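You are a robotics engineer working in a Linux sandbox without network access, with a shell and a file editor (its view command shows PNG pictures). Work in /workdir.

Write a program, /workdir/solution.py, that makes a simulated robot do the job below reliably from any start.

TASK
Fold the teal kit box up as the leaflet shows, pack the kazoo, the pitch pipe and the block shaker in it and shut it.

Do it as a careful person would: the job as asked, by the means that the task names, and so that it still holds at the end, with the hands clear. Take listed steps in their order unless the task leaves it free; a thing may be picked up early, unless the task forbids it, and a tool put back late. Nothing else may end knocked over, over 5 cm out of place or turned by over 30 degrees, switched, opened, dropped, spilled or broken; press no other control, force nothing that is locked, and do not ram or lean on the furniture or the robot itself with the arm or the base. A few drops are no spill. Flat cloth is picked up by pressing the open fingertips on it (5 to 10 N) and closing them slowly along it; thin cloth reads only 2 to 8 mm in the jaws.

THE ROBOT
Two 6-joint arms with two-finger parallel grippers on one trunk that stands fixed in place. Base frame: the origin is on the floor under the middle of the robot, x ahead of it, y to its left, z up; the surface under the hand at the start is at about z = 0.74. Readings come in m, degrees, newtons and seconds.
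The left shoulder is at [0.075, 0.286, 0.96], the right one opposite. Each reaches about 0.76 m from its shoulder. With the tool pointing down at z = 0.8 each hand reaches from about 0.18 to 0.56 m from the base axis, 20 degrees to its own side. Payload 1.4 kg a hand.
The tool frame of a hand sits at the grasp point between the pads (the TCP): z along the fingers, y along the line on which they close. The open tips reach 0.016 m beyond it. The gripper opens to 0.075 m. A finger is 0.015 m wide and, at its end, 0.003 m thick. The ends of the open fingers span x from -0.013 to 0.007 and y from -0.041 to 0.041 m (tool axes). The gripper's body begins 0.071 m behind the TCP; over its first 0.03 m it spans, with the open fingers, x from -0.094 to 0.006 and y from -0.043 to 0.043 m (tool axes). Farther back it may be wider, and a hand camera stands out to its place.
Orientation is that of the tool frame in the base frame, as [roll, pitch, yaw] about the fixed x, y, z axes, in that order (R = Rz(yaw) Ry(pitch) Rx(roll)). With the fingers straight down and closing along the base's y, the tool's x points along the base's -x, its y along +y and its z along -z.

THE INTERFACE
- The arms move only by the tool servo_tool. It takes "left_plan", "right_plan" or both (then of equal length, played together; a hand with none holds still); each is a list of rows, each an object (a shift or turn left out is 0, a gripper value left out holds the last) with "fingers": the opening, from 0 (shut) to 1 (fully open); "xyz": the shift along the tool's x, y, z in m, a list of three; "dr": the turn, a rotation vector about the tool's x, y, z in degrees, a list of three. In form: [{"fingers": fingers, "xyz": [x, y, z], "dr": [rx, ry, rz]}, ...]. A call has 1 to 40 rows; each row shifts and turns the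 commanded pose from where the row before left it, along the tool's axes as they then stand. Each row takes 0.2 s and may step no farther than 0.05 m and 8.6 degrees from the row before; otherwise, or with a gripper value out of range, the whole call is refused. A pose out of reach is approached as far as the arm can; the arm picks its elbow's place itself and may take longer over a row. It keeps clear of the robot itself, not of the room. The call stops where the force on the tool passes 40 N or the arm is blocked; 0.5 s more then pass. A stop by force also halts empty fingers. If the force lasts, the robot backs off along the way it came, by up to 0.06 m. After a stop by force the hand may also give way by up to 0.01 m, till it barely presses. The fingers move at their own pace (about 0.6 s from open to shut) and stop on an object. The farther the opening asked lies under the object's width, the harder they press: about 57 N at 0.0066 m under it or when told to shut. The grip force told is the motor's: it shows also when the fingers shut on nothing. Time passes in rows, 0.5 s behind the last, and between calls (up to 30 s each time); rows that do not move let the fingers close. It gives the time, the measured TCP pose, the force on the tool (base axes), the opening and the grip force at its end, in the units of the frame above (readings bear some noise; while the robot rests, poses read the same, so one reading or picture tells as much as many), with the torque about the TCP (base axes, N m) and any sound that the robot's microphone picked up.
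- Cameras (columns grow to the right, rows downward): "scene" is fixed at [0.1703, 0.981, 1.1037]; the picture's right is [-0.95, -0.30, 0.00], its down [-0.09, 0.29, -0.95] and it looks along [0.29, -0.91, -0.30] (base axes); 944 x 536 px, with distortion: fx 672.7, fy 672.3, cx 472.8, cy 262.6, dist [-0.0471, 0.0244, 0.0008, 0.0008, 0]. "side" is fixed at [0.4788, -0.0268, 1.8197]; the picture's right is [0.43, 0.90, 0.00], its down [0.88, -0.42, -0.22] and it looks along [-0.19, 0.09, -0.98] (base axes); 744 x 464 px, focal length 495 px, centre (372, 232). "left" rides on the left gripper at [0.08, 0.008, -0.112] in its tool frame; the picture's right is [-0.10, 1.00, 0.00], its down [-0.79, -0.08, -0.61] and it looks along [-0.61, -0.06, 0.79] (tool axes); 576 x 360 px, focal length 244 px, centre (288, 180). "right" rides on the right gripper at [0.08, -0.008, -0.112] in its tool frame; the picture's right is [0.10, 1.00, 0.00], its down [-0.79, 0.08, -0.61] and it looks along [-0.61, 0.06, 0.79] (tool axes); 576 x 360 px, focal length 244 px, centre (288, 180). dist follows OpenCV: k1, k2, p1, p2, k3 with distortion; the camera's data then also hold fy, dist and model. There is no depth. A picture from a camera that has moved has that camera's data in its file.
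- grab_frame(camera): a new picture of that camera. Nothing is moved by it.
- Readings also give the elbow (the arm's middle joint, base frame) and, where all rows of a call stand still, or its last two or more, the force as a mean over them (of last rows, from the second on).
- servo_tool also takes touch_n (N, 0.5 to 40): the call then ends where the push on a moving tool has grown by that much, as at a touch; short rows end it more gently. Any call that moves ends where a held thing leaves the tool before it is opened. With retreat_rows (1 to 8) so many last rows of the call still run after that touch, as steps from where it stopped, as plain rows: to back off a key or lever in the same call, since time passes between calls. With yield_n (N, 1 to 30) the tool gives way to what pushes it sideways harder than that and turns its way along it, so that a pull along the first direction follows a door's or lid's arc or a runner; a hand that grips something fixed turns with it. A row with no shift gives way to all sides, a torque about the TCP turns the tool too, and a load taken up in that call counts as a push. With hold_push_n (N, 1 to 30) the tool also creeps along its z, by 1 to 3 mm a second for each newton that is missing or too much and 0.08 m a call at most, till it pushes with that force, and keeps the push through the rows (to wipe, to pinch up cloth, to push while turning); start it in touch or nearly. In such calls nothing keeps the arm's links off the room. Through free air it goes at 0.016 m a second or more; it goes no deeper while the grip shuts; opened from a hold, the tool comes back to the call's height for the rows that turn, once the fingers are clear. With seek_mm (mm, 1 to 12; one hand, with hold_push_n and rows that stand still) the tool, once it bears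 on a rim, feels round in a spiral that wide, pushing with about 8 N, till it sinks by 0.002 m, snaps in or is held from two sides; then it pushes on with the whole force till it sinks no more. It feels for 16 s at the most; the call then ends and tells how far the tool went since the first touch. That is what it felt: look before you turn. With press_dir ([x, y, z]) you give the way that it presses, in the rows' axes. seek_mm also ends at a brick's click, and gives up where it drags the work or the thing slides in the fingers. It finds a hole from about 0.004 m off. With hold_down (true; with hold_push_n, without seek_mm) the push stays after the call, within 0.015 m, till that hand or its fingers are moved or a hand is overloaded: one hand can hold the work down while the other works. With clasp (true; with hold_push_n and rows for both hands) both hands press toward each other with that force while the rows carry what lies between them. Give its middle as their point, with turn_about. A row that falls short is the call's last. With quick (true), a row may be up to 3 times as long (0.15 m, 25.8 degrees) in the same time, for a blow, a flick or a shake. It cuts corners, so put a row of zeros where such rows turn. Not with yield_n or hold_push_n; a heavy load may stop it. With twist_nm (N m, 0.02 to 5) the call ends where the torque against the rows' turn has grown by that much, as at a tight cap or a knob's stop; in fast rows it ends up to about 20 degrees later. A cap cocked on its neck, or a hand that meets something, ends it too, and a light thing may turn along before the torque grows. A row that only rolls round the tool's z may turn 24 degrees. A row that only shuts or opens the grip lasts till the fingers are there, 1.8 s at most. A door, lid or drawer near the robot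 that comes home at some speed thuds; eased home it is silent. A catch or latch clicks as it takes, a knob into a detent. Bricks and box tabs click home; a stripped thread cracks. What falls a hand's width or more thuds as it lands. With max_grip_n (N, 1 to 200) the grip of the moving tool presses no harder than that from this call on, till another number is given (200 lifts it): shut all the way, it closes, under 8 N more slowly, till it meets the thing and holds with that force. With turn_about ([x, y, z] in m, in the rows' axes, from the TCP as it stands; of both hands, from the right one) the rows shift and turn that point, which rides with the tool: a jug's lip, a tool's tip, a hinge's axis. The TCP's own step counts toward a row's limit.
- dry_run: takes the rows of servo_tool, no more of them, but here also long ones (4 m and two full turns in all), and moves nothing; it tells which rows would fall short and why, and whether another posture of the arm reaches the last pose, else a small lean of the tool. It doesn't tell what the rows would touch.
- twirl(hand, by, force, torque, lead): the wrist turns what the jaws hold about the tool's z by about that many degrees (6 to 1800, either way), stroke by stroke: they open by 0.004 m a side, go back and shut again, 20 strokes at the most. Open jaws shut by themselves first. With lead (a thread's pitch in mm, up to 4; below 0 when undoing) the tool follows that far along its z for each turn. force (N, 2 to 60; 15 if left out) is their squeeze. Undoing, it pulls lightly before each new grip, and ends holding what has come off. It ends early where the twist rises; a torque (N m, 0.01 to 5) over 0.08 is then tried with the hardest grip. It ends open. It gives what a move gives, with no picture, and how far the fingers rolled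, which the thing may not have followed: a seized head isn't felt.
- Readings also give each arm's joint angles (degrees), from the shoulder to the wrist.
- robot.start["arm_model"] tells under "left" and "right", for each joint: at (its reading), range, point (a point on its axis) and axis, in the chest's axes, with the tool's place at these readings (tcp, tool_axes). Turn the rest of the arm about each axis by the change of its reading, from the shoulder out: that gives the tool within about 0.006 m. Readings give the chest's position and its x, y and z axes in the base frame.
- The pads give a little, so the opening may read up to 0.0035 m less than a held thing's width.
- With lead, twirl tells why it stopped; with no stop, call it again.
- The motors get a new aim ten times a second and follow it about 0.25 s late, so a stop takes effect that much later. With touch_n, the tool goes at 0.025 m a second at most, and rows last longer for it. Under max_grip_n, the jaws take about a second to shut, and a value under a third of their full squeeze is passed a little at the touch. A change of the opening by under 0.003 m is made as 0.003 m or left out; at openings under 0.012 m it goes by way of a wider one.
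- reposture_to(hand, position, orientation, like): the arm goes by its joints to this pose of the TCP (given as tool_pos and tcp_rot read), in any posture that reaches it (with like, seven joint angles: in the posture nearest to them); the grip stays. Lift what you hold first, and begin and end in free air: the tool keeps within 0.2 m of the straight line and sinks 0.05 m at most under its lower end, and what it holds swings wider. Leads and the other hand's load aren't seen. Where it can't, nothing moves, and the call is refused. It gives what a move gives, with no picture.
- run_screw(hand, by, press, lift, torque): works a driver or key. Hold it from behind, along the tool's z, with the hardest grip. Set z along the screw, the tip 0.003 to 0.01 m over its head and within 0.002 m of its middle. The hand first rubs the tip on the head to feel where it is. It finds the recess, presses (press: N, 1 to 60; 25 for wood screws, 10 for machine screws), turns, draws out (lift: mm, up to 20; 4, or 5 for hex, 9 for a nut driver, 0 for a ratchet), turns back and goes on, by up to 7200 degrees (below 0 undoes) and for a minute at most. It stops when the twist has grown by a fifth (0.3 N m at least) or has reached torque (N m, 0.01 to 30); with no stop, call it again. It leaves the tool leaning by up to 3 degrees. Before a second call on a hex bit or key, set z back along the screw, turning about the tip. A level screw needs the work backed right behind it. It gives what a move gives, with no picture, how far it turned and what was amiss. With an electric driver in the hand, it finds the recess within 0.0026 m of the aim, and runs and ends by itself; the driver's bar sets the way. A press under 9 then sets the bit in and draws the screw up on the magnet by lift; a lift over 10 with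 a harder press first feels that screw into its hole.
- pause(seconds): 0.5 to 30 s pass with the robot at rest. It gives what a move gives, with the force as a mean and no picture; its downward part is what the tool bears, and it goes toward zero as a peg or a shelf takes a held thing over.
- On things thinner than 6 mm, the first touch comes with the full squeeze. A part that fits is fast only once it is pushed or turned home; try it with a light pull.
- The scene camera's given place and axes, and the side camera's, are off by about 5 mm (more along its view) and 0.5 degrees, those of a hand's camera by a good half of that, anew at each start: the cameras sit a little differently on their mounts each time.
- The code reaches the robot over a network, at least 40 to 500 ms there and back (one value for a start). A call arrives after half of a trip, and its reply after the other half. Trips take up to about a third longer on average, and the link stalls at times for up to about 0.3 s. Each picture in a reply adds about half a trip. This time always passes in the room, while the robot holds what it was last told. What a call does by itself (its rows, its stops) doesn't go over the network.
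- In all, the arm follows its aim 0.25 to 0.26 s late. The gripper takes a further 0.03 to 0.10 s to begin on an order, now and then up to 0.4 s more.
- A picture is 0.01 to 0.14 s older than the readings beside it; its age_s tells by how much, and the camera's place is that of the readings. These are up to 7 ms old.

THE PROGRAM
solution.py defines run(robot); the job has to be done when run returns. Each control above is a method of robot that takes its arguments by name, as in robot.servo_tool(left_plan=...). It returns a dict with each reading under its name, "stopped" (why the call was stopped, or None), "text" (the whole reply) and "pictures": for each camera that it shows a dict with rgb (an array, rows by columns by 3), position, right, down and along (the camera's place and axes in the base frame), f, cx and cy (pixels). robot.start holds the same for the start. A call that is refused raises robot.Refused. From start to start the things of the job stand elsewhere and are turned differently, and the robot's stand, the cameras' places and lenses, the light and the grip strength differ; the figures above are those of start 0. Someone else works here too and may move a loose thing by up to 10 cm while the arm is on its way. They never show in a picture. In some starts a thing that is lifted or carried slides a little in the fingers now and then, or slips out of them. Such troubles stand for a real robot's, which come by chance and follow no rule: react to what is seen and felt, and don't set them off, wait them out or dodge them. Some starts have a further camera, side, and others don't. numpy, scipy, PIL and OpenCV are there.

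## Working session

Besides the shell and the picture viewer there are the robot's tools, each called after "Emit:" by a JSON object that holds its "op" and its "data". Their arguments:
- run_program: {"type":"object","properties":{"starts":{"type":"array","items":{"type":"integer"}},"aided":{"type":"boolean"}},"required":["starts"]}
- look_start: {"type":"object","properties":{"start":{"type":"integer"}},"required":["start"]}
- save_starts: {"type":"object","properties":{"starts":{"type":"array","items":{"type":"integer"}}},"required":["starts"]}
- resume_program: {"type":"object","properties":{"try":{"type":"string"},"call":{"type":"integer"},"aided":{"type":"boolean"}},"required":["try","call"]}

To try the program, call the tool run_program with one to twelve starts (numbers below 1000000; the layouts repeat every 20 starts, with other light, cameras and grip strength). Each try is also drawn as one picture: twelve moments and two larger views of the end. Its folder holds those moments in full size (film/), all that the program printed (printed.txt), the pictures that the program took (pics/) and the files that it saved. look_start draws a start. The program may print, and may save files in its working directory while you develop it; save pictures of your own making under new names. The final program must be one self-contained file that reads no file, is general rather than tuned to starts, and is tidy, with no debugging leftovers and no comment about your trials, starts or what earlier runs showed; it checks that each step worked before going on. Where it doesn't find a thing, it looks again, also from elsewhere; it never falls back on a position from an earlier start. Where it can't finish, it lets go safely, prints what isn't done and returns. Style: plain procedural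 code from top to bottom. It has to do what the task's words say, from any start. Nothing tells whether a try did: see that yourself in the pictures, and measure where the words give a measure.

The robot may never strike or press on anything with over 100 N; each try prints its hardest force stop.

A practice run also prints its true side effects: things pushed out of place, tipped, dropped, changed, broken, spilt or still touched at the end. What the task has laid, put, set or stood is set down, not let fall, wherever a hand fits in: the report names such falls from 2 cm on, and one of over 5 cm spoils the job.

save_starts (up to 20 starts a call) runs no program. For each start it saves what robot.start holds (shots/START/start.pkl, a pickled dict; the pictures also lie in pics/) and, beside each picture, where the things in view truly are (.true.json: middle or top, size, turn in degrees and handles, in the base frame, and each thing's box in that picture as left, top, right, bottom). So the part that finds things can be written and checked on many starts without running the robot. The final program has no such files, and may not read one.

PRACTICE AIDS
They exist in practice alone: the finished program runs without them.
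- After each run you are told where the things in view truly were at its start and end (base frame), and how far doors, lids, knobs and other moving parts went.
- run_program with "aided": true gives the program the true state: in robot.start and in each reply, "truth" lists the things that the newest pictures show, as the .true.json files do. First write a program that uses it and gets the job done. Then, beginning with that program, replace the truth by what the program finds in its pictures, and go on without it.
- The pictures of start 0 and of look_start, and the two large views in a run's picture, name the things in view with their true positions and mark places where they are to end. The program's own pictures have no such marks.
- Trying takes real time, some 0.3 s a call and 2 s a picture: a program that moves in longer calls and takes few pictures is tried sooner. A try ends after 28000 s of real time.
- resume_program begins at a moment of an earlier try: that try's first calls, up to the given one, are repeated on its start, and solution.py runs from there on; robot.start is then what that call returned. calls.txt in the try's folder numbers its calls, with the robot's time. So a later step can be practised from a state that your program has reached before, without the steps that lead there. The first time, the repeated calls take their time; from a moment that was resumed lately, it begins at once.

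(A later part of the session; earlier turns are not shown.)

```bash
cd /workdir && cat src/b_vis.py
```

```text
# ---------------------------------------------------------------- the box's shape

def both_halves(half):
    return half + [(-x, y) for x, y in half[::-1]]


def mirrored(outline):
    return [(-x, y) for x, y in outline[::-1]]


CARD = 3.0
SIDE = [(81.5, -83.2), (126.6, -83.2), (126.6, 83.2), (81.5, 83.2)]
FRONT_EAR = [(84.5, -83.2), (84.5, -140.8), (114.5, -140.8), (125.6, -121), (125.6, -83.2)]
BACK_EAR = [(84.5, 83.2), (125.6, 83.2), (125.6, 114), (114.5, 134), (84.5, 134)]
WING = [(77, 136.5), (86, 139.5), (96, 147.5), (105, 160), (113.5, 178), (113.5, 274), (77, 288)]
# Each panel of the flat blank, in mm: the panel that it hangs on, a point and the axis of its crease, its outline.
PANELS = {
    'floor': (None, (0, 0), (0, 0), both_halves([(81.5, -86.5), (81.5, 86.5)])),
    'near side': ('floor', (-81.5, 0), (0, 1), mirrored(SIDE)),
    'far side': ('floor', (81.5, 0), (0, -1), SIDE),
    'near front ear': ('near side', (0, -83.2), (-1, 0), mirrored(FRONT_EAR)),
    'far front ear': ('far side', (0, -83.2), (-1, 0), FRONT_EAR),
    'near back ear': ('near side', (0, 83.2), (1, 0), mirrored(BACK_EAR)),
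    'far back ear': ('far side', (0, 83.2), (1, 0), BACK_EAR),
    'front wall': ('floor', (0, -86.5), (-1, 0), both_halves([(83, -131.7), (83, -86.5)])),
    'wall top': ('front wall', (0, -131.7), (-1, 0), both_halves([(79, -138.4), (79, -131.7)])),
    'inner wall': ('wall top', (0, -138.4), (-1, 0), both_halves(
        [(27.5, -180.8), (29.5, -183.4), (60.5, -183.4), (62.5, -180.8), (76.5, -180.8), (79, -138.4)])),
    'back wall': ('floor', (0, 86.5), (1, 0), both_halves([(81.5, 86.5), (81.5, 131.6)])),
    'lid': ('back wall', (0, 131.6), (1, 0), both_halves([(77, 131.6), (77, 295.2)])),
    'near wing': ('lid', (-77, 0), (0, 1), mirrored(WING)),
    'far wing': ('lid', (77, 0), (0, -1), WING),
    'lid flap': ('lid', (0, 295.2), (1, 0), both_halves([(72.5, 295.2), (60, 331.2)])),
}


def panel_frames(angles):
    """For each panel the rotation and shift that take it from the flat blank to its folded place."""
    frames = {}
    for name, (parent, point, axis, _) in PANELS.items():
        R0, t0 = frames.get(parent, (np.eye(3), np.array([0, 0, CARD / 2])))
        R, p = turn(np.array([*axis, 0]) * angles.get(name, 0)), np.array([*point, 0])
        frames[name] = R0 @ R, R0 @ (p - R @ p) + t0
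    return frames


def on_panel(name, xyz, angles=None):
    """Where a point of the flat blank (z from the card's middle) stands in the box's frame."""
    R, t = panel_frames(S['angles'] if angles is None else angles)[name]
    return np.asarray(xyz, float) @ R.T + t


def angle(*names):
    return sum(S['angles'].get(name, 0) for name in names)


def hangs_on(panel, crease):
    return panel is not None and (panel == crease or hangs_on(PANELS[panel][0], crease))


def rim_samples(spacing=4.0):
    """Points along every panel's outline, with the outline's direction and the panel's number."""
    points, ways, owners = [], [], []
    for number, panel in enumerate(PANELS.values()):
        outline = np.array(panel[3], float)
        for a, b in zip(outline, np.roll(outline, -1, 0)):
            n = int(np.linalg.norm(b - a) / spacing)
            for i in range(n):
                points.append([*(a + (b - a) * (i + 0.5) / n), 0])
                ways.append([*unit(b - a), 0])
                owners.append(number)
    return np.array(points), np.array(ways), np.array(owners)


def blank_raster():
    """The number of the panel at each quarter millimetre of the flat blank, and -1 beside it."""
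    raster = np.full((2200, 1120), -1, np.int8)
    for number, panel in enumerate(PANELS.values()):
        cv2.fillPoly(raster, [np.round((panel[3] - RASTER_CORNER) * 64 - 8).astype(np.int32)], number, shift=4)
    return raster


RASTER_CORNER = np.array([-140, -200])
RASTER = blank_raster()
RIM, RIM_WAY, RIM_OWNER = rim_samples()


def cast(p, rays, frames, names=PANELS, behind=None):
    """How far rays from p go till they meet these panels, and whether they meet a teal face or a cut edge."""
    def panel_at(xy):
        column, row = np.clip((xy - RASTER_CORNER) * 4, 0, np.array(RASTER.shape[::-1]) - 1).astype(int).T
        return RASTER[row, column]

    depth, teal = behind or (np.full(len(rays), 1e6), np.zeros(len(rays), bool))
    for number, name in enumerate(PANELS):
        if name in names:
            A, t = frames[name]
            start, ways = (p - t) @ A, rays @ A
            near, far = [(np.sign(start[2]) * face * CARD / 2 - start[2]) / (ways[:, 2] + 1e-12) for face in (1, -1)]
            first, last = [panel_at(start[:2] + s[:, None] * ways[:, :2]) for s in (near, far)]
            distance = np.where(first == number, near, far)
            hit = ((first == number) | (last == number)) & (distance > 0) & (distance < depth)
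            depth, teal = np.where(hit, distance, depth), np.where(hit, first >= 0, teal)
    return depth, teal


# ---------------------------------------------------------------- pictures

def camera_axes(picture):
    return Rotation.from_matrix(np.array([picture['right'], picture['down'], picture['along']]).T).as_matrix()


def project(picture, p, R, points):
    """Pixels of points for a camera at p with the axes R."""
    q = (points - p) @ R
    xy = q[..., :2] / np.maximum(q[..., 2:], 1e-6)
    if 'dist' in picture:
        k1, k2 = picture['dist'][:2]
        r2 = np.minimum((xy ** 2).sum(-1, keepdims=True), 1.5)
        xy = xy * (1 + k1 * r2 + k2 * r2 ** 2)
    return xy * [picture['f'], picture.get('fy', picture['f'])] + [picture['cx'] - 0.5, picture['cy'] - 0.5]


def sample(image, pixels):
    return map_coordinates(image, [pixels[..., 1], pixels[..., 0]], order=1, mode='nearest')


def rays_through(picture, R, pixels):
    """Directions, of depth 1, through pixels of a hand's camera."""
    xy = (pixels - [picture['cx'] - 0.5, picture['cy'] - 0.5]) / picture['f']
    return np.c_[xy, np.ones(len(xy))] @ R.T


def beside_gripper(picture, gap):
    """1 for the pixels of a hand's camera that its own gripper does not cover."""
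    half = gap / 2
    finger = np.array([(7, half, 16), (7, half + 3, 16), (-13, half, 16), (7, half + 23, -47),
                       (7, half + 25, -70), (-60, half, -60)])
    body = np.array([(x, y, z) for x in (-60, 7) for y in (-46, 46) for z in (-64, -90)])
    covered = np.zeros(picture['rgb'].shape[:2], np.uint8)
    for part in (finger, finger * [1, -1, 1], body):
        corners = project(picture, *camera_on_hand(picture, S['est']), part * MM)
        cv2.fillConvexPoly(covered, cv2.convexHull(corners.astype(np.int32)), 1)
    return 1 - cv2.dilate(covered, np.ones((13, 13), np.uint8)).astype(np.float32)


def prepared(picture, hand=None):
    """A picture with its colour layers; a hand's also with the joint readings and the camera's nominal mount."""
    picture = dict(picture, hand=hand, usable=np.ones(picture['rgb'].shape[:2], np.float32))
    if hand:
        p, R = read_pose(hand)
        picture.update(q=read_joints(hand), gap=gap_of(hand),
                       mount=(R.T @ (picture['position'] - p), R.T @ camera_axes(picture)))
        picture['usable'] = beside_gripper(picture, picture['gap'])
    r, g, b = cv2.GaussianBlur(picture['rgb'].astype(np.float32), (0, 0), 0.7).transpose(2, 0, 1)
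    share = 2 * (np.minimum(g, b) - r) / (g + b + 30)
    picture.update(level=(g + b) / 2 - r, share=share, green=g,
                   teal=np.clip((share - 0.17) / 0.12, -1, 1) * np.clip(np.maximum(r, g) / 20, 0, 1) * picture['usable'])
    return picture


def grab(camera):
    return prepared(S['robot'].grab_frame(camera=camera)['pictures'][camera], camera if camera in HANDS else None)


def camera_on_hand(picture, est):
    cal = est[CAL[picture['hand']]]
    return picture['mount'][0] + cal[6:9] * MM, turn(cal[9:12]) @ picture['mount'][1]


def camera_pose(picture, est=None):
    """True place (m) and axes of a camera in the base frame."""
    if not picture['hand']:
        return np.array(picture['position']), camera_axes(picture)
    est = S['est'] if est is None else est
    hand, q = picture['hand'], picture['q']
    p, R = forward(hand, q + offsets(hand, q, est))[:2]
    shift, axes = camera_on_hand(picture, est)
    return p + R @ shift, R @ axes


def camera_in_box(picture, est=None):
    p, R = camera_pose(picture, est)
    origin, axes = box_frame(est)
    return (p - origin) @ axes / MM, axes.T @ R


def slopes(function):
    """Jacobian of a function of the estimate."""
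    value = function(S['est'])
    return np.array([(function(S['est'] + 0.01 * e) - value) / 0.01 for e in np.eye(len(S['est']))]).T


def find_tip(rgb, near, half=20, zoom=4):
    """Pixel of a fingertip's apex: the top of the grey finger against the coloured card."""
    u, v = np.round(near).astype(int) - half
    patch = cv2.resize(rgb[v:v + 2 * half, u:u + 2 * half].astype(np.float32), None, fx=zoom, fy=zoom,
                       interpolation=cv2.INTER_CUBIC)
    colour = patch[..., 1:].mean(2) - patch[..., 0]
    card = np.median(colour[:6 * zoom])
    count, labels, stats, _ = cv2.connectedComponentsWithStats((colour < card / 2).astype(np.uint8))
    if card < 25 or count < 2:
        return None
    finger = 1 + np.argmax(stats[1:, 4] * (stats[1:, 1] + stats[1:, 3] == len(patch)))
    top = stats[finger, 1]
    columns = np.nonzero(labels[top:top + 2 * zoom] == finger)[1]
    if top < 3 or np.ptp(columns) > 8 * zoom:
        return None
    return np.array([u + (columns.mean() + 0.5) / zoom, v + top / zoom]) - 0.5


def learn_mount(picture):
    """Correct the camera's place on the hand by where the open fingertips show."""
    half = (picture['gap'] / 2 + 1.5) * MM
    apexes = np.array([[0.0065, -half, 0.015], [0.0065, half, 0.015]])

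    def expected(est):
        return project(picture, *camera_on_hand(picture, est), apexes).ravel()

    seen = [find_tip(picture['rgb'], pixel) for pixel in expected(S['est']).reshape(2, 2)]
    if any(pixel is None for pixel in seen):
        return False
    J, surprise = slopes(expected), np.ravel(seen) - expected(S['est'])
    spread = J @ S['cov'] @ J.T + 0.4 ** 2 * np.eye(4)
    if surprise @ np.linalg.solve(spread, surprise) > 25:
        return False
    gain = S['cov'] @ J.T @ np.linalg.inv(spread)
    S['est'] = S['est'] + gain @ surprise
    S['cov'] = S['cov'] - gain @ J @ S['cov']
    return True


def edge_matches(picture, p, R, angles, reach, ignore):
    """Points where the model's teal ends, their normals in the picture, and how far along these it truly ends.

    Also tells the panels of these points, and of all that were looked for.
    """
    frames = panel_frames(angles)
    A, t = (np.array(part)[RIM_OWNER] for part in zip(*frames.values()))
    facing = np.sign(((p - t) * A[:, :, 2]).sum(1, keepdims=True))
    middle, way = np.einsum('nij,nj->ni', A, RIM) + t, np.einsum('nij,nj->ni', A, RIM_WAY) * facing
    points = np.r_[middle + facing * A[:, :, 2] * CARD / 2, middle - facing * A[:, :, 2] * CARD / 2]
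    owners, pixels = np.tile(RIM_OWNER, 2), project(picture, p, R, points)
    along = project(picture, p, R, points + 0.1 * np.r_[way, -way]) - pixels
    normals = np.c_[-along[:, 1], along[:, 0]] / (np.linalg.norm(along, axis=1, keepdims=True) + 1e-12)
    distance = (points - p) @ R[:, 2]
    keep = (pixels > 3).all(1) & (pixels < np.array(picture['teal'].shape[::-1]) - 4).all(1) & (distance > 20)
    keep &= (sample(picture['usable'], pixels) > 0.9) & ~ignore[owners]
    points, owners, pixels, normals, distance = (part[keep] for part in (points, owners, pixels, normals, distance))
    (depth_in, teal_in), (depth_out, teal_out), (_, teal_far) = (
        cast(p, rays_through(picture, R, pixels + k * normals), frames) for k in (-1.2, 1.2, 7 if reach > 8 else 1.8))
    keep = teal_in & ~teal_out & ~teal_far & (np.minimum(abs(depth_in - distance), abs(depth_out - distance)) < 8)
    points, owners, pixels, normals = (part[keep] for part in (points, owners, pixels, normals))

    steps = np.arange(-reach - 3, reach + 3.01, 0.5)
    lines = pixels[:, None] + steps[None, :, None] * normals[:, None]
    level, share, green, usable = (sample(picture[layer], lines) for layer in ('level', 'share', 'green', 'usable'))
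    drop = level[:, 4:-8] - level[:, 8:-4]
    beyond = share[:, 12:] if reach > 8 else np.minimum(share[:, 9:-3], share[:, 12:])
    score = drop / (green[:, :-12] + 40) * ((share[:, :-12] > 0.25) & (beyond < 0.17) & (usable[:, 12:] > 0.5))
    score *= np.exp(-0.5 * (steps[6:-6] / reach) ** 2)
    rows, best = np.arange(len(score)), np.clip(score.argmax(1), 1, score.shape[1] - 2)
    a, b, c = drop[rows, best - 1], drop[rows, best], drop[rows, best + 1]
    shifts = steps[6:-6][best] + 0.5 * np.clip(0.5 * (a - c) / np.minimum(a - 2 * b + c, -1e-3), -1, 1)
    found = score[rows, best] > 0.08
    return points[found], normals[found], shifts[found], owners[found], owners


def best_angles(picture, p, R, creases):
    """The angles of these creases at which the model's teal covers the picture's best."""
    rows, columns = 2 * np.array(np.nonzero(picture['teal'][::2, ::2]))
    rays, evidence = rays_through(picture, R, np.c_[columns, rows]), picture['teal'][rows, columns]
    moving = [name for name in PANELS if any(hangs_on(name, crease) for crease in creases)]
    depth, teal = cast(p, rays, panel_frames(S['angles']), set(PANELS) - set(moving))

    def cover(degrees, every):
        frames = panel_frames({**S['angles'], **dict(zip(creases, degrees))})
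        return evidence[::every] @ cast(p, rays[::every], frames, moving, (depth[::every], teal[::every]))[1]

    step = 3 * len(creases)
    best = max(product(range(0, 115, step), repeat=len(creases)), key=lambda degrees: cover(degrees, len(creases) ** 2))
    return dict(zip(creases, max(product(*(a + np.arange(-2, 3) * step / 3 for a in best)), key=lambda degrees: cover(degrees, 1))))


def fit_box(picture, creases=()):
    """Fit the box's edges in a hand's picture; correct the estimate and these creases' angles, and tell if it fits."""
    p0, R0 = camera_in_box(picture)

    def view(est):
        p, R = camera_in_box(picture, est)
        return np.r_[p, turn_of(R @ R0.T)]

    H = slopes(view)
    view_cov = H @ S['cov'] @ H.T + np.diag(np.square([1.2, 1.2, 0.8, 0.2, 0.2, 0.2]))
    prior = np.eye(6 + len(creases)) / 6.0 ** 2
    prior[:6, :6] = np.linalg.inv(view_cov)
    moved_by = np.array([[hangs_on(name, crease) for name in PANELS] for crease in creases], bool).reshape(-1, len(PANELS))
    loose = np.array([hangs_on(name, S['loose']) for name in PANELS])
    x, start, unknown = np.zeros(len(prior)), dict(S['angles']), moved_by.any(0)
    for reach in (40, 30, 20, 12, 8, 5, 6, 4, 3, 3):
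        p, R = p0 + x[:3], turn(x[3:6]) @ R0
        if reach == 6 and creases:
            start.update(best_angles(picture, p, R, creases))
            unknown[:] = False
        angles = {**start, **{crease: start.get(crease, 0) + d for crease, d in zip(creases, x[6:])}}
        points, normals, shifts, owners, sought = edge_matches(picture, p, R, angles, reach, unknown | loose)
        if len(points) < 12:
            return False
        motions = [-np.tile(e, (len(points), 1)) for e in np.eye(3)]
        motions += [-np.radians(np.cross(e, points - p)) for e in np.eye(3)]
        for crease, moves in zip(creases, moved_by):
            A, t = panel_frames(angles)[crease]
            hinge, axis = (A[:, :2] @ part for part in PANELS[crease][1:3])
            motions.append(np.radians(np.cross(axis, points - hinge - t)) * moves[owners, None])
        pixels = project(picture, p, R, points)
        J = np.array([((project(picture, p, R, points + 0.01 * m) - pixels) * normals).sum(1) / 0.01 for m in motions]).T
        scale, change = max(0.7, reach / 4), np.zeros(len(x))
        for k in range(5):
            weights = (1 / (1 + ((shifts - J @ change) / scale) ** 2) ** 2 if k else np.full(len(J), 0.25)) / (2 * scale) ** 2
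            information = J.T @ (J * weights[:, None]) + prior
            change = np.linalg.solve(information, J.T @ (weights * shifts) - prior @ x)
        x += change
    good = abs(shifts - J @ change) < 1.3
    S['fit'] = (p0 + x[:3], turn(x[3:6]) @ R0, {**start, **{crease: start[crease] + d for crease, d in zip(creases, x[6:])}}, good.sum(), len(J), len(sought), x, [int((good & moves[owners]).sum()) for moves in moved_by])  # DEV
    if good.sum() < max(40, 0.4 * len(sought)) or any(moves[owners[good]].sum() < 0.3 * moves[sought].sum() - 3 for moves in moved_by):
        return False
    gain = S['cov'] @ H.T @ prior[:6, :6]
    S['est'] = S['est'] + gain @ x[:6]
    S['cov'] = S['cov'] - gain @ (view_cov - np.linalg.inv(information)[:6, :6]) @ gain.T
    S['angles'].update({crease: start[crease] + d for crease, d in zip(creases, x[6:])})
    return True


def box_may_have_moved(mm, degrees):
    S['cov'][BOX, BOX] += np.diag(np.square([mm, mm, degrees]))
```

```bash
cd /workdir && cat src/e_pack.py src/f_main.py
```

```text
# ---------------------------------------------------------------- packing and shutting

SEATS = {'pitch pipe': (24, -38), 'kazoo': (-38, 2), 'block shaker': (24, 34)}   # in the box, lengthwise along its y
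CARRY = 62           # mm by which a carried instrument is lifted
SLANT = turn([0, -20, 0])   # of the carrying hand, which keeps its broad fingers clear of the box's back


def grip_on(name, place, height=0):
    """Place and orientation of the right hand's fingertips round an instrument, and the hand's yaw."""
    p = np.array([*place[:2], height + 3]) * MM + TABLE_Z * UP
    radial = np.degrees(np.arctan2(*outward('right', p)[1::-1]))
    off = (place[2] - radial + 90) % 180 - 90
    offs = (0, 45, 90, -45) if name == 'pitch pipe' else (off, off - 180 * np.sign(off))
    leans = sorted(product((0, 8, -8, 16, -16), range(-30, 41, 5)), key=lambda lean: 3 * abs(lean[0]) + abs(lean[1]))
    for (side, back), off in product(leans, offs):
        R = aim(radial + off) @ SLANT @ turn([0, back, 0]) @ turn([side, 0, 0])
        if reaches('right', p, R) and reaches('right', p + CARRY * MM * UP, R):
            return p + abs(R[2, 1]) * (ITEMS[name][1] / 2 + 10) * MM * UP, R, radial + off
    raise Failed(f'the {name} is out of reach')


def awkward(name):
    """Whether an instrument lies too far or too near to be taken with about the slant that suits the box."""
    _, R, yaw = grip_on(name, S['items'][name])
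    side, back, _ = turn_of((aim(yaw) @ SLANT).T @ R)
    return abs(side) > 4 or not -12 < back < 7


def floor_under(place):
    """Height (mm) of what an instrument at this place lies on: the box's floor, or the table."""
    origin, axes = box_frame()
    return CARD if (abs((place[:2] - origin[:2] / MM) @ axes[:2, :2]) < 83).all() else 0


def hover_over(name):
    """Bring the right hand over an instrument, and measure from there where it lies now."""
    for twist in (0, 0, 35, 0, 70, 0):
        if S['items'].get(name) is None:
            survey([name])
        place = S['items'][name]
        if place is None:
            break
        p, R, yaw = grip_on(name, place)
        R = turn([0, 0, twist if yaw < 20 else -twist]) @ R
        above = p - 0.08 * R[:, 2]
        travel('right', (above, leant('right', [above], R), 75, NO_PUSH))
        S['items'][name] = seen = spot_item(name, [grab('right')], place[:2], 150, 1.5)
        if seen is not None and np.linalg.norm((seen - place)[:2]) < 15 and abs((seen[2] - place[2] + 90) % 180 - 90) < 12:
            return
    raise Failed(f'the {name} is not to be found')


def take(name):
    """Pick up the instrument under the right hand; tell the fingertips' height (mm) over its base, orientation and yaw."""
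    width, floor = ITEMS[name][1], floor_under(S['items'][name])
    p, R, yaw = grip_on(name, S['items'][name], floor)
    wide = min(75, width + 24)
    move(step=15, grip=200, right=[(p - back * MM * R[:, 2], R, wide, NO_PUSH) for back in (45, 32)])
    settle('right')
    move(step=6, right=[(p, R, wide, NO_PUSH)])
    if abs(close_on('right', 18) - width) > 7:
        raise Failed(f'the fingers missed the {name}')
    S['taken from'] = p, R
    move(step=10, right=[(p + CARRY * MM * UP, R, None, NO_PUSH)])
    return (p[2] - TABLE_Z) / MM - floor, R, yaw


def set_down(p, R):
    """Carry what the right hand holds to a place, lower it till it stands, and let go."""
    held = gap_of('right')
    over = np.r_[p[:2], S['hand']['right']['goal'][0][2]]
    move(step=18, right=[(over, R, None, NO_PUSH)])
    settle('right')
    if gap_of('right') < held - 8:
        raise Failed('an instrument slipped from the fingers')
    move(step=8, right=[(p + 0.008 * UP, R, None, NO_PUSH)])
    move(step=3, rest=2, right=[(p - 0.0005 * UP, R, None, NO_PUSH)])
    S['taken from'] = None
    move(step=12, grip=200, right=[(p, R, held + 12, NO_PUSH)] * 3 + [(p - 0.04 * R[:, 2], R, None, NO_PUSH)])
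    lift('right', 90)


def set_aside(name):
    """Move an instrument to a bare spot of the table that is in easy reach and out of the blank's way."""
    others = [place[:2] for other, place in S['items'].items() if other != name and place is not None]
    spots = [spot for spot in S['bare spots'] if all(np.linalg.norm(spot - other) > 95 for other in others)]
    if not spots:
        raise Failed(f'there is no room to set the {name} aside')
    hover_over(name)
    height, R, yaw = take(name)
    p = np.r_[spots[0], height] * MM + TABLE_Z * UP
    turns = sorted(range(-90, 91, 15), key=lambda degrees: abs(yaw + degrees - 10))
    for degrees in turns:
        if all(reaches('right', p + z * UP, turn([0, 0, degrees]) @ R) for z in (0, CARRY * MM)):
            set_down(p, turn([0, 0, degrees]) @ R)
            S['items'][name] = np.r_[spots[0], yaw + degrees]
            return
    raise Failed(f'the {name} cannot be set aside')


def in_the_way(name):
    """Whether the blank would come near an instrument as it slides to where it is folded."""
    length, width, _ = ITEMS[name]
    place, first = S['items'][name], S['est'][BOX]
    ends = place[:2] + np.outer([-1, 0, 1], turn([0, 0, place[2]])[:2, 0]) * (length - width) / 2
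    for share in np.linspace(0.2, 1, 9):
        x, y, yaw = first + share * (np.array([min(WORK_X, S['room'] - 152), FRONT_Y, 0]) - first)
        rim = RIM[:, :2] @ turn([0, 0, yaw])[:2, :2].T + (x, y)
        if np.linalg.norm(rim[:, None] - ends, axis=2).min() < width / 2 + 32 * share:
            return True
    return False


def make_room():
    """Set aside the instruments that lie in the way of the folding."""
    for name in sorted(ITEMS, key=lambda name: S['items'][name][0] if S['items'].get(name) is not None else 0):
        if S['items'].get(name) is not None and in_the_way(name):
            set_aside(name)
    park('right')


def look_into_box():
    """Measure the box's place from the right hand, and tell which instruments lie on its floor."""
    picture = look('right', at((0, -20, 130), aim(90) @ SLANT))
    origin, axes = box_frame()
    packed = []
    for name in ITEMS:
        place = spot_item(name, [picture], origin[:2] / MM, 130, 1.5)
        if place is not None:
            S['items'][name] = place
            length, width, _ = ITEMS[name]
            ends = place[:2] + np.outer([-1, 1], turn([0, 0, place[2]])[:2, 0]) * (length - width) / 2
            if (abs((ends - origin[:2] / MM) @ axes[:2, :2] - [0, 4]) < np.array([79, 81]) - width / 2).all():
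                packed.append(name)
    return packed


def pack():
    """Set the instruments down in the box, one after the other, till all three are seen in it."""
    park('left')
    for _ in range(7):
        packed = look_into_box()
        missing = [name for name in SEATS if name not in packed]
        if not missing:
            return
        name = missing[0]
        hover_over(name)
        if awkward(name):
            set_aside(name)
            hover_over(name)
        height, R, yaw = take(name)
        half_turned, R = (turn([0, 0, share * (90 - yaw)]) @ R for share in (0.5, 1))
        over = at((*SEATS[name], CARRY + height), R)
        move(step=18, right=[((S['hand']['right']['goal'][0] + over[0]) / 2, half_turned, None, NO_PUSH), over])
        box_may_have_moved(3, 1)
        fit_box(grab('right'))
        p, R, *_ = at((*SEATS[name], CARD + height), R)
        set_down(p, R)
        S['items'][name] = np.r_[p[:2] / MM, S['est'][BOX][2] + 90]
    raise Failed(f"not in the box: {', '.join(missing)}")


def behind_lid(wall, lid, up, lean, clear=0):
    """The left hand's shut fingers against the lid's outside, so far up from its crease."""
    return at(on_panel('lid', (0, 131.6 + up, -3.5 - clear), {'back wall': wall, 'lid': lid}), aim(0, (lean, 0)), 0)


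def astride_hinge(lid, gap=72, lean=None, push=(0, 0)):
    """The left hand with one finger on the lid and the other behind the upright back wall."""
    front = on_panel('lid', (0, 197 + (lid - 60) / 5, -1), {'back wall': 90, 'lid': lid})
    R = aim(0, (lid - 97 if lean is None else lean, 0))
    return at(front + R[:, 1] * (gap / 2 + 1.5), R, gap, (0, *push))


def before_flap(y, z, push=0):
    """The right hand's shut fingers, with the corner that faces the box at this place."""
    return at((0, y - 2.5, z - 1.5), aim(0, (30, 0)), 0, (0, push, 0))


def bring_lid_over():
    """Sweep the back wall upright and the lid two thirds down from behind, and keep them so with the left hand."""
    wall, lid = angle('back wall'), angle('lid')
    hold_front_wall()
    travel('left', at((0, 320, 190), aim(0, (-25, 0)), 0))
    sweep = [(55, 5, 115, -48), (62, 10, 105, -45), (62, 12, 55, -45), (75, 22, 55, -40), (91, 35, 55, -35)]
    sweep, up = (sweep, 120) if lid < 20 else ([(85, min(lid, 50), 25, -40)], 25)
    move(step=15, left=[behind_lid(wall, lid, up, -45, 70), behind_lid(wall, lid, up, -50, 15)])
    move(step=6, left=[behind_lid(wall, lid, up, -50)] + [behind_lid(max(wall, b), *rest) for b, *rest in sweep]
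         + [behind_lid(91, 50, 62, -30), behind_lid(91, 62, 62, -26)])
    move(step=2.5, left=[astride_hinge(60, gap, -24) for gap in np.linspace(4, 75, 16)])
    move(step=3, angle=2, left=[astride_hinge(60, 75)])
    move(step=8, right=[at(xyz, aim(0, (40, 0)), 0) for xyz in ((0, -81, 48), (0, -95, 58), (0, -135, 90))])
    insist('left', [astride_hinge(66, push=(-1, -0.5))], step=2)
    S['angles'].update({'back wall': 90, 'lid': 65})


def tuck_flap_in():
    """Lead the flap into the box with a fingertip, which clings to its face.

    The fingertip comes down along the lid's arc, bends the flap square and lowers it; while the flap's
    edge still lands on the front wall, it bends the flap a little more.
    """
    def on_flap(lid):
        return before_flap(*on_panel('lid flap', (0, 315, -1.5), {**S['angles'], 'lid': lid})[1:])

    move(step=12, right=[before_flap(-135, 150), on_flap(48)])
    settle('right')
    move(step=5, right=[on_flap(lid) for lid in (54, 60, 65, 70)])
    for y in (-71, -67, -63, -59, -55):
        move(step=2.5, rest=1, right=[before_flap(y, 76, 2)], left=[astride_hinge(70, push=(-1.5, 0))])
        move(step=3, rest=1, right=[before_flap(y - 2, 54, 2)])
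        if tip_in_box('right')[2] < 57:
            insist('left', [astride_hinge(84, push=(-1, -1))], step=2, angle=2)
            break
    move(step=5, right=[before_flap(-90, 57), before_flap(-135, 60), before_flap(-135, 110)])


def press_lid_home():
    """Press with one fingertip on the lid and the other on the front wall, which leaves the lid flush."""
    def pose(z, push=0):
        return at((0, -74, z), aim(0, (3, 0)), 14, (0, 0, -push))

    move(step=8, right=[pose(110)])
    move(step=3, right=[pose(48), pose(48, 7)])
    wait(10)
    move(step=5, left=[astride_hinge(86, 75)])
    lift('left', 130)
    lift('right', 120)
    S['loose'] = 'back wall'


def is_shut():
    """Look at the box from the front, clear of a lid that has sprung up, and tell if the lid lies level."""
    sprung = {**S['angles'], 'back wall': 45, 'lid': 55}
    S['angles'].update({'back wall': 88, 'lid': 92, 'lid flap': 88})
    box_may_have_moved(8, 2)
    picture = look('right', at((-20, -130, 130), aim(30, (20, 0))))
    if best_angles(picture, *camera_in_box(picture), ['lid'])['lid'] > 88:
        return True
    S['angles'] = sprung
    return False


def shut():
    """Shut the lid, and see that it stays shut."""
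    for _ in range(4):
        if S['loose'] and is_shut():
            park('right')
            return
        if not S['loose']:
            park('right')
            box_may_have_moved(6, 1)
            look_over_box()
            park('left')
            look('right', at((0, -110, 110), aim(0, (25, 0))))
        bring_lid_over()
        tuck_flap_in()
        press_lid_home()
        park('left')
        wait(5)
    raise Failed('the lid does not stay shut')


# ---------------------------------------------------------------- the job

# Views from which each hand learns its arm's offsets: shift from the box's middle (mm), and orientation.
VIEWS = {'left': [((-20, 60, 170), aim(0)), ((0, 100, 110), aim(-70)), ((0, 20, 100), aim(55))],
         'right': [((-10, -70, 170), aim(30)), ((0, -90, 100), aim(90, (15, 0))), ((-20, -100, 100), aim(0, (10, 10)))]}


def get_bearings():
    """Find the blank, learn from it where the hands truly are, and find the instruments and the free table."""
    pictures = [grab(camera) for camera in S['robot'].start['pictures']]
    park('right')
    for xy in ((330, 250), (330, 20), (450, 150), None):
        if find_box(pictures):
            break
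        if xy is None:
            raise Failed('the box is not to be seen')
        pictures.append(look_down_on('left', xy, 0, 230))
    middle = np.array([np.clip(S['est'][BOX][0], 320, 420), S['est'][BOX][1], 0])
    for hand, views in VIEWS.items():
        pictures = [look(hand, ((middle + shift) * MM + TABLE_Z * UP, R)) for shift, R in views]
        if hand == 'left':
            S['room'] = free_table_beyond(pictures)
            park('left')
    S['bare spots'] = bare_spots(survey(list(ITEMS)))


def let_go():
    """Put back what the right hand carries, open both hands and take them out of the way."""
    for hand in reversed(HANDS):
        try:
            if hand == 'right' and S['taken from'] and gap_of(hand) > 10:
                set_down(*S['taken from'])
            lift(hand, 120, min(75, gap_of(hand) + 20) if gap_of(hand) > 0.5 else None)
            park(hand)
        except Failed as why:
            print(f'The {hand} hand is not clear: {why}.')
    S['taken from'] = None
    box_may_have_moved(8, 3)


STEPS = [('find the box and the instruments', get_bearings),
         ('make room for the folding', make_room),
         ('fold the sides up', raise_sides),
         ('fold the front ears in', fold_front_ears),
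         ('fold the back ears in', fold_back_ears),
         ('crease the inner wall', crease_inner_wall),
         ('fold the front wall up', raise_front_wall),
         ('lock the inner wall', lock_front_wall),
         ("fold the lid's wings and flap up", raise_wings_and_flap),
         ('square the back ears', square_back_ears),
         ('fold the back wall up', raise_back_wall),
         ('pack the instruments', pack),
         ('shut the lid', shut)]


def run(robot):
    begin(robot)
    for number, (what, step) in enumerate(STEPS):
        for _ in range(4):
            try:
                step()
                break
            except Failed as why:
                print(f'Trying to {what}: {why}.')
                let_go()
        else:
            print('Not done: ' + '; '.join(what for what, _ in STEPS[number:]) + '.')
            return
    print('The box is folded, packed and shut.')
```

```bash
cd /workdir && cat src/c_find.py src/z_dev.py; cat sm.sh t2.sh build.sh
```

```text
# ---------------------------------------------------------------- finding things

# Length and width of each instrument, and the heights between which its colour shows, in mm.
ITEMS = {'pitch pipe': (52, 52, (16, 18)), 'kazoo': (108, 22, (0, 13)), 'block shaker': (70, 34, (0, 30))}
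SHAPES = {**ITEMS, 'kazoo cap': (21, 21, (16, 24))}


def from_above(picture, layer, centre, half, step, height):
    """A picture's layer redrawn on a level plane (mm), rows along x and columns along y; 0 where it isn't seen."""
    ticks = np.arange(-half, half + 1, step)
    x, y = np.meshgrid(centre[0] + ticks, centre[1] + ticks, indexing='ij')
    points = np.stack([x, y, np.full(x.shape, height)], -1) * MM + TABLE_Z * UP
    p, R = camera_pose(picture)
    pixels = project(picture, p, R, points).astype(np.float32)
    return cv2.remap(layer * picture['usable'], pixels, None, cv2.INTER_LINEAR) * ((points - p) @ R[:, 2] > 0.03)


def match_shape(pictures, layers, outlines, yaws, centre, half, step, height):
    """Score (1 at best), x, y and yaw at which a flat shape covers the layers' evidence and its surroundings don't."""
    total = sum(from_above(picture, layer, centre, half, step, height) for picture, layer in zip(pictures, layers))
    seen = sum(from_above(picture, 1, centre, half, step, height) for picture in pictures)
    evidence = (total / np.maximum(seen, 1)).astype(np.float32)
    size = max(np.linalg.norm(outline, axis=1).max() for outline in outlines)
    band = int(np.ceil((8 + size / 20) / step))
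    radius = int(size / step) + band + 2
    best = (-1, 0, 0, 0)
    for yaw in yaws:
        shape = np.zeros((2 * radius + 1, 2 * radius + 1), np.float32)
        for outline in outlines:
            corners = (outline @ turn([0, 0, yaw])[:2, :2].T)[:, ::-1] / step + radius
            cv2.fillPoly(shape, [np.round(corners * 16).astype(np.int32)], 1, shift=4)
        ring = cv2.dilate(shape, cv2.getStructuringElement(cv2.MORPH_ELLIPSE, (2 * band + 1, 2 * band + 1))) - shape
        inside, around = (cv2.filter2D(evidence, -1, part / part.sum(), borderType=cv2.BORDER_CONSTANT) for part in (shape, ring))
        scores = np.minimum(inside, -around) / 2 + (inside - around) / 4
        row, column = np.unravel_index(scores.argmax(), scores.shape)
        best = max(best, (scores.max(), centre[0] - half + row * step, centre[1] - half + column * step, yaw))
    return best


def find_box(pictures):
    """Search the whole table for the box's outline; put the estimate there, and tell if it was found."""
    outlines = [on_panel(name, np.c_[panel[3], np.zeros(len(panel[3]))])[:, :2] for name, panel in PANELS.items()]
    score, *place = match_shape(pictures, [picture['teal'] for picture in pictures], outlines,
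                                range(-60, 61, 3), (400, 100), 600, 5, CARD)
    if score > 0.3:
        S['est'][BOX] = place
        box_may_have_moved(15, 4)
    return score > 0.3


def look(hand, waypoint, *creases):
    """Look at the box from a waypoint, or failing that from places near it; measure its place and these creases."""
    side = 1 if hand == 'left' else -1
    for shift in ((0, 0, 0), (-10, 25, 50), (-20, -25, 100), (-30, 60, 20)):
        p = waypoint[0] + np.array(shift) * [1, side, 1] * MM
        try:
            travel(hand, (p, leant(hand, [p], waypoint[1]), 75, NO_PUSH))
        except Failed:
            continue
        picture = grab(hand)
        if S['mounted'].count(hand) < 2 and learn_mount(picture):
            S['mounted'].append(hand)
        box_may_have_moved(3, 1)
        known = S['est'].copy(), S['cov'].copy()
        if fit_box(picture, creases) or (find_box([picture]) and fit_box(picture, creases)):
            return picture
        S['est'], S['cov'] = known
    raise Failed('the box does not look as it should')


def look_over_box():
    look('left', at((-10, 70, 140), aim(0)))


def hues(picture):
    """Logarithms of red over green and of green over blue, and the latter's value for the table's wood."""
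    logs = np.log(cv2.GaussianBlur(picture['rgb'].astype(np.float32), (0, 0), 0.8) + 8)
    red, yellow = logs[..., 0] - logs[..., 1], logs[..., 1] - logs[..., 2]
    wood = (red > 0.03) & (red < 0.45) & (yellow > 0.18) & (yellow < 0.7)
    return red, yellow, np.median(yellow[wood]) if wood.any() else 0.35


def item_evidence(picture, name):
    """From -1 to 1, how far each pixel has the colour of this instrument."""
    red, yellow, wood = hues(picture)
    cap = cv2.morphologyEx((red - 0.55) / 0.1, cv2.MORPH_CLOSE, np.ones((21, 21)))
    if name == 'pitch pipe':
        margin = np.min([(0.6 * wood - yellow) / 0.06, (0.25 - abs(red)) / 0.08, (picture['green'] - 22) / 8], 0)
    elif name == 'block shaker':
        margin = np.min([red - 0.6 * wood - 0.13, red - 0.75 * yellow - 0.04, yellow - 0.03, 1.3 - red], 0) / 0.06
    elif name == 'kazoo':
        around = cv2.medianBlur(np.clip(100 * yellow, 0, 255).astype(np.uint8), 61) / 100
        pale = np.minimum((yellow - around - 0.18) / 0.08, np.maximum((yellow - wood - 0.2) / 0.15, 0))   # under glare
        body = np.min([np.maximum((yellow - 0.9) / 0.2, pale), (0.6 - red) / 0.1, (red + 0.2) / 0.1], 0)
        margin = np.maximum(body, np.minimum(cap, 0))
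    else:
        margin = cap
    return np.clip(margin, -1, 1).astype(np.float32)


def footprint(name):
    """An instrument's outline, lengthwise along x."""
    circle = [(np.cos(a), np.sin(a)) for a in np.linspace(0, 2 * np.pi, 24)]
    corners = {'kazoo': [(1, 1), (0, 1), (-1, 0.4), (-1, -0.4), (0, -1), (1, -1)],
               'block shaker': [(1, 1), (-1, 1), (-1, -1), (1, -1)]}
    return np.array(corners.get(name, circle)) * SHAPES[name][:2] / 2


def shadow(name, picture, xy, yaw):
    """The outline, about its middle, of the piece of table that an instrument at this place hides from a camera."""
    eye = camera_pose(picture)[0] / MM - [*xy, TABLE_Z / MM]
    outline = footprint(name) @ turn([0, 0, yaw])[:2, :2].T
    points = [eye[:2] + (outline - eye[:2]) * eye[2] / (eye[2] - height) for height in SHAPES[name][2]]
    return cv2.convexHull(np.concatenate(points).astype(np.float32))[:, 0]


def spot_item(name, pictures, centre, half, step):
    """x, y (mm) and yaw of an instrument within half of centre, or None.

    It is sought as a flat shape and then fitted as a solid. The kazoo's middle is told by its red cap.
    """
    span = {'kazoo': 360, 'block shaker': 180}.get(name, 1)
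    layers = [item_evidence(picture, name) for picture in pictures]
    rough, *xy, _ = match_shape(pictures, layers, [footprint(name)], range(0, span, 6), centre, half, step, np.mean(SHAPES[name][2]))
    score, *place = max(match_shape([picture], [layer], [shadow(name, picture, xy, yaw)], [0], xy, 130, 1.5, 0)[:3] + (yaw,)
                        for picture, layer in zip(pictures, layers) for yaw in range(0, span, 3))
    if rough < 0.2 or max(rough, score) < 0.42:
        return None
    if name == 'kazoo':
        cap = spot_item('kazoo cap', pictures, place[:2], 75, 1.5)
        return None if cap is None else np.r_[cap[:2], place[2]]
    return np.array(place, float)


def look_down_on(hand, xy, yaw, height):
    """A picture that has a place of the table (mm) in the clear, above the fingers."""
    p = np.array([*xy, height]) * MM + TABLE_Z * UP
    p[0] = np.clip(p[0], 0.27, 0.5)
    travel(hand, (p, leant(hand, [p], aim(yaw)), 75, NO_PUSH))
    return grab(hand)


def survey(names):
    """Look over the table on the right from one side after another, till these instruments are found; tell the pictures."""
    pictures, around = [], (S['est'][BOX][0] + 20, min(S['est'][BOX][1] - 330, -170))
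    for shift, yaw in (((-60, 0), 0), ((0, -30), 75), ((70, 0), 10), ((0, 40), -55), ((-70, 130), 45), ((-70, -130), -20)):
        pictures.append(look_down_on('right', np.add(around, shift), yaw, 200))
        if len(pictures) > 1:
            S['items'].update({name: spot_item(name, pictures, (450, -100), 420, 3) for name in names})
            if all(S['items'][name] is not None for name in names):
                break
    return pictures


def bare_table(pictures, centre, half, step):
    """A map round a place (mm) of where any of the pictures shows the table's wood."""
    bare = 0
    for picture in pictures:
        red, yellow, wood = hues(picture)
        wooden = (yellow > 0.5 * wood) & (yellow < 0.85) & (red > 0) & (red < 0.75 * yellow + 0.04)
        bare = np.maximum(bare, from_above(picture, wooden.astype(np.float32), centre, half, step, 0))
    return bare


def bare_spots(pictures):
    """Places (mm) in easy reach of the right hand that have nothing near but instruments, the handiest first."""
    centre, half, step = np.array([410, -290]), 180, 5
    places = centre - half + step * np.moveaxis(np.indices((2 * half // step + 1,) * 2), 0, -1)
    bare = bare_table(pictures, centre, half, step)
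    for name, place in S['items'].items():
        if place is not None:
            bare[np.linalg.norm(places - place[:2], axis=2) < ITEMS[name][0] / 2 + 25] = 1
    roomy = (cv2.blur(bare, (23, 25)) > 0.93) & (abs(places - centre) <= [80, 100]).all(2)
    return sorted(places[roomy], key=lambda spot: np.linalg.norm(spot - [370, -210]))


def free_table_beyond(pictures):
    """How far from the robot (x, mm) the table is bare behind the blank, where the leaflet stands."""
    origin, axes = box_frame()
    blank = (origin / MM + RIM @ axes.T)[:, 0].max()
    free = bare_table(pictures, (blank, origin[1] / MM), 120, 2)[65:].mean(1) > 0.7
    return blank + 10 + 2 * np.argmin(np.r_[free, False])


# ---------------------------------------------------------------- DEV ONLY
import pickle, os, re, builtins, sys, time as _time
from PIL import Image
np.set_printoptions(precision=1, suppress=True, linewidth=200)
TN = {'left side': 'near side', 'right side': 'far side', 'left front ear': 'near front ear', 'right front ear': 'far front ear',
      'left back ear': 'near back ear', 'right back ear': 'far back ear', 'left lid wing': 'near wing', 'right lid wing': 'far wing'}
SHORT = {'near side': 'nS', 'far side': 'fS', 'near front ear': 'nFE', 'far front ear': 'fFE', 'near back ear': 'nBE', 'far back ear': 'fBE',
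         'front wall': 'FW', 'wall top': 'WT', 'inner wall': 'IW', 'back wall': 'BW', 'lid': 'L', 'near wing': 'nW', 'far wing': 'fW', 'lid flap': 'LF'}
D = {'n': 0, 'truth': {}, 'calls': 0, 'fresh': set(), 'last': {}, 't0': _time.time(), 'notes': []}
def log(*a, f='log.txt'):
    with open(f, 'a') as h: builtins.print(*a, file=h)
def print(*a): log('!!', *a)
def true_angles(): return {n: t['now'] for n, t in D['truth'].items() if 'now' in t}
def true_box():
    b = D['truth'].get('teal kit box'); return np.array([b['centre'][0] * 1000, b['centre'][1] * 1000, b['yaw']]) if b else np.full(3, np.nan)
def true_item(n):
    b = D['truth'].get(n); return np.array([b['centre'][0] * 1000, b['centre'][1] * 1000, b['yaw'] % 180, b['centre'][2] * 1000 - 740, b['tilt']]) if b else np.full(5, np.nan)
def angs(a): return ' '.join(f'{SHORT[n]}{v:.0f}' for n, v in a.items() if abs(v) > 0.5)
class Spy:
    def __init__(s, robot): s.r = robot; s.start = robot.start; s.Refused = robot.Refused; s.see(robot.start)
    def see(s, r):
        D['fresh'] = set()
        for t in r.get('truth') or []:
            n = t['name'].replace('teal kit box ', ''); D['truth'][TN.get(n, n)] = t; D['fresh'].add(TN.get(n, n))
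    def __getattr__(s, k):
        def f(**kw):
            r = getattr(s.r, k)(**kw)
            if k == 'dry_run':
                D['dry'] = D.get('dry', 0) + 1; D['calls'] += D.get('drycount', 1)
                if 'short' in r['text']: log('   dry', sys._getframe(3).f_code.co_name, r['text'][:170], f='trace.txt')
                return r
            D['calls'] += 1; s.see(r)
            if k == 'grab_frame': return r
            if 'out of reach' in r['text'] or r['stopped']: log('   TEXT', ' / '.join(l for l in r['text'].splitlines() if 'reach' in l or 'stop' in l)[:330])
            fr, chain = sys._getframe(1), []
            while fr and fr.f_code.co_name != 'run':
                if fr.f_code.co_name not in ('send', 'play', 'move', 'w', 'wait', '<listcomp>', '_look', '_pinch', 'exp', 'go'): chain.append(f'{fr.f_code.co_name}:{fr.f_lineno}')
                fr = fr.f_back
            keep_, S['reply'] = S['reply'], r
            a = true_angles(); ch = {n: v for n, v in a.items() if abs(v - D['last'].get(n, 0)) > 0.7}; D['last'].update(ch)
            hs = [h for h in HANDS if h + '_plan' in kw]
            log(D['calls'], f"{r['time']:.0f}s", '<'.join(chain[:2]), '|', ' '.join(f'{SHORT[n]}{v:.0f}' for n, v in ch.items()), '| B', true_box(),
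                *[f"| {h[0]}{tip_in_box(h)} g{gap_of(h):.1f}/{r[h + '_grasp_force']:.0f} F{(np.array(r[h + '_force']) @ box_frame()[1]).round()}" for h in hs],
                *[l for l in r['text'].splitlines() if 'heard' in l], r['stopped'] or '', f='trace.txt')
            if D.get('pinch') and k == 'servo_tool':
                ph, crease = 'left', D['pinch']; inward = np.cross([*PANELS[crease][2], 0.0], UP); y = box_frame()[1].T @ tip_pose(ph)[1][:, 1]
                i = (tip_in_box(ph) - [*PANELS[crease][1], 0]) @ inward + abs(y @ inward) * gap_of(ph) / 2
                if r[ph + '_force'][2] > 8: D['notes'].append(f"i{i:.0f} g{gap_of(ph):.0f} F{r[ph + '_force'][2]:.0f} A{a.get(crease, 0):.0f}" + (f"+{a.get('wall top', 0):.0f}" if crease == 'inner wall' else ''))
            S['reply'] = keep_
            for l in r['text'].splitlines():
                if 'heard' in l: log('   SOUND', l)
            return r
        return f
def say(tag='', hands=()):
    log(f"[{D['calls']} {S['reply']['time']:.0f}s real {_time.time() - D['t0']:.0f}] {tag} |", angs(true_angles()), '| box', true_box(),
        *[f"| {h[0]} {tip_in_box(h)} g{gap_of(h):.1f}" for h in hands])
def overlay(c, p, R, ang, s=1.0):
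    im = cv2.resize(c['rgb'], None, fx=s, fy=s, interpolation=cv2.INTER_CUBIC)
    for n, (A, t) in panel_frames(ang).items():
        o = np.array(PANELS[n][3]) @ A[:, :2].T + t + np.sign((p - t) @ A[:, 2]) * CARD / 2 * A[:, 2]
        cv2.polylines(im, [np.clip(((project(c, p, R, o) + .5) * s - .5) * 8, -1e5, 1e5).astype(np.int32)], True, (255, 0, 0), 1, cv2.LINE_AA, 3)
    return im
def shot(cam, tag=''):
    c = S['robot'].grab_frame(camera=cam)['pictures'][cam]; im = c['rgb']
    if cam not in HANDS:
        o, B = box_frame(); ctr = o + B @ [0, D.get('focus', 0), 0.05]; uv = project(c, c['position'], camera_axes(c), ctr); w = 0.27 * c['f'] / np.linalg.norm(ctr - c['position'])
        im = np.array(Image.fromarray(im).resize((640, 400), Image.BICUBIC) if w > 400 else Image.fromarray(im).crop((int(uv[0] - w), int(uv[1] - w * .625), int(uv[0] + w), int(uv[1] + w * .625))).resize((640, 400), Image.BICUBIC))
    keep(im, tag)
def keep(im, tag):
    os.makedirs('v', exist_ok=True); Image.fromarray(im).save(f"v/{D['calls']:03d}_{tag.replace(' ', '_')}.png")
def state(): return {k: v for k, v in S.items() if k != 'robot'}
def dump(name):
    pickle.dump(({**state(), 'reply': {k: v for k, v in S['reply'].items() if k != 'pictures'}}, D), open(f'st_{name}.pkl', 'wb'))
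def restore(robot, path):
    s, d = pickle.load(open(path, 'rb')); S.update({'loose': None, **s}); D.update(d, t0=_time.time()); S['robot'] = Spy(robot)
def slim(p): return {**{k: v for k, v in p.items() if k not in ('usable', 'level', 'share', 'green', 'teal', 'rgb')}, 'png': cv2.imencode('.png', p['rgb'])[1]}
def save_case(kind, obj):
    os.makedirs('c', exist_ok=True); D['n'] += 1; pickle.dump(obj, open(f"c/{kind}_{D['calls']:03d}_{D['n']}.pkl", 'wb'))
_fit_box, _spot_item, _pinch, _begin, _free, _let_go = fit_box, spot_item, pinch, begin, free_table_beyond, let_go
def fit_box(picture, creases=()):
    before = pickle.loads(pickle.dumps({k: S[k] for k in ('est', 'cov', 'angles', 'arm', 'loose')})); S['fit'] = None
    ok = _fit_box(picture, creases); f = S['fit']; a = true_angles()
    save_case('fit', dict(S=before, picture=slim(picture), creases=list(creases), angles=a, box=true_box(), ok=ok))
    log(f"  {D['calls']} fit {picture['hand'][0]} {'ok' if ok else 'BAD'}", *([f'{f[3]}/{f[5]} d{f[6][:3].round()}', ' '.join(f'{SHORT[c]}{f[2][c]:.0f}/{a.get(c, np.nan):.0f}(n{n})' for c, n in zip(creases, f[7]))] if f else []),
        'box', S['est'][BOX].round(), 'err', (S['est'][BOX] - true_box()).round())
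    return ok
def spot_item(name, pictures, centre, half, step):
    r = _spot_item(name, pictures, centre, half, step); t = true_item(name)
    if name not in ITEMS: return r
    save_case('spot', dict(S={k: S[k] for k in ('est', 'cov', 'angles', 'arm')}, pictures=[slim(p) for p in pictures], name=name, args=(centre, half, step), true=t))
    if r is not None or not np.abs(t[:2] - centre).max() > half: log(f"  {D['calls']} spot {name[:5]} n{len(pictures)}", r, 'true', t)
    return r
def pinch(name, *a):
    D['pinch'] = name; D['notes'] = []
    try: _pinch(name, *a)
    finally: D['pinch'] = None; log('     pinch', SHORT[name], ' | '.join(D['notes']), f"bias {S['landing'].get(name, 0):.0f}")
def begin(robot): _begin(Spy(robot))
def free_table_beyond(pictures):
    r = _free(pictures); l = D['truth'].get('leaflet')
    save_case('free', dict(S={k: S[k] for k in ('est', 'cov', 'angles', 'arm')}, pictures=[slim(p) for p in pictures], leaflet=l))
    log(f'  room {r:.0f}', l and (l['centre'], l['size'], l['yaw'])); return r
def let_go():
    say('FAILED', HANDS); shot('scene', 'failed'); _let_go()
def _wrap(i, step):
    def w():
        step(); say(f'== {i} {step.__name__}'); dump(str(i))
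        if i >= 7: shot('scene', step.__name__); dump(str(i))
        log(f"   resume {i} at {D['calls']}")
    return w
STEPS = [(what, _wrap(i, step)) for i, (what, step) in enumerate(STEPS)]
_run = run
def go(robot, first=0, last=99, path=None):
    global STEPS, begin
    STEPS = STEPS[first:last + 1]
    if path: begin = lambda robot: restore(robot, path)
    _run(robot)
def run(robot):
    import traceback
    try: exp(robot)
    except Exception as e:
        log('ERR', repr(e), [f'{f.name}:{f.line[:70]}' for f in traceback.extract_tb(e.__traceback__)[1:]][-4:])
        try: say('end'); shot('scene', 'err')
        except Exception: pass
def same_start(run, step): return f"/workdir/runs/{run:03d}_start{os.getcwd().split('start')[-1]}/st_{step}.pkl"
#!/bin/bash
# sm.sh RUN : step summary
for d in runs/$1_*; do echo "# ${d#runs/}"; grep -E "^!!|ERR|== ${2:-[0-9]+} |FAILED|SOUND" $d/log.txt | sed -E 's/ real [0-9]*//; s/\| l \[.*//; s/\.( |\])/\1/g; s/  +/ /g' | cut -c1-${3:-170}; done
#!/bin/bash
# t2.sh DIR FROMCALL [TO]
./tr.sh runs/$1 | awk -v a=$2 -v b=${3:-9999} '$1>=a && $1<=b' | sed 's/stopped in row.*left the tool.*/SLIP/; s/ [0-9]*s / /' | cut -c1-140
grep -E "ERR|TEXT.*reach" runs/$1/log.txt | cut -c1-260
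#!/bin/sh
# usage: build.sh < experiment ; dev build
cd /workdir; cat src/[a-y]_*.py src/z_dev.py - > solution.py; python3 -c "import solution"
```

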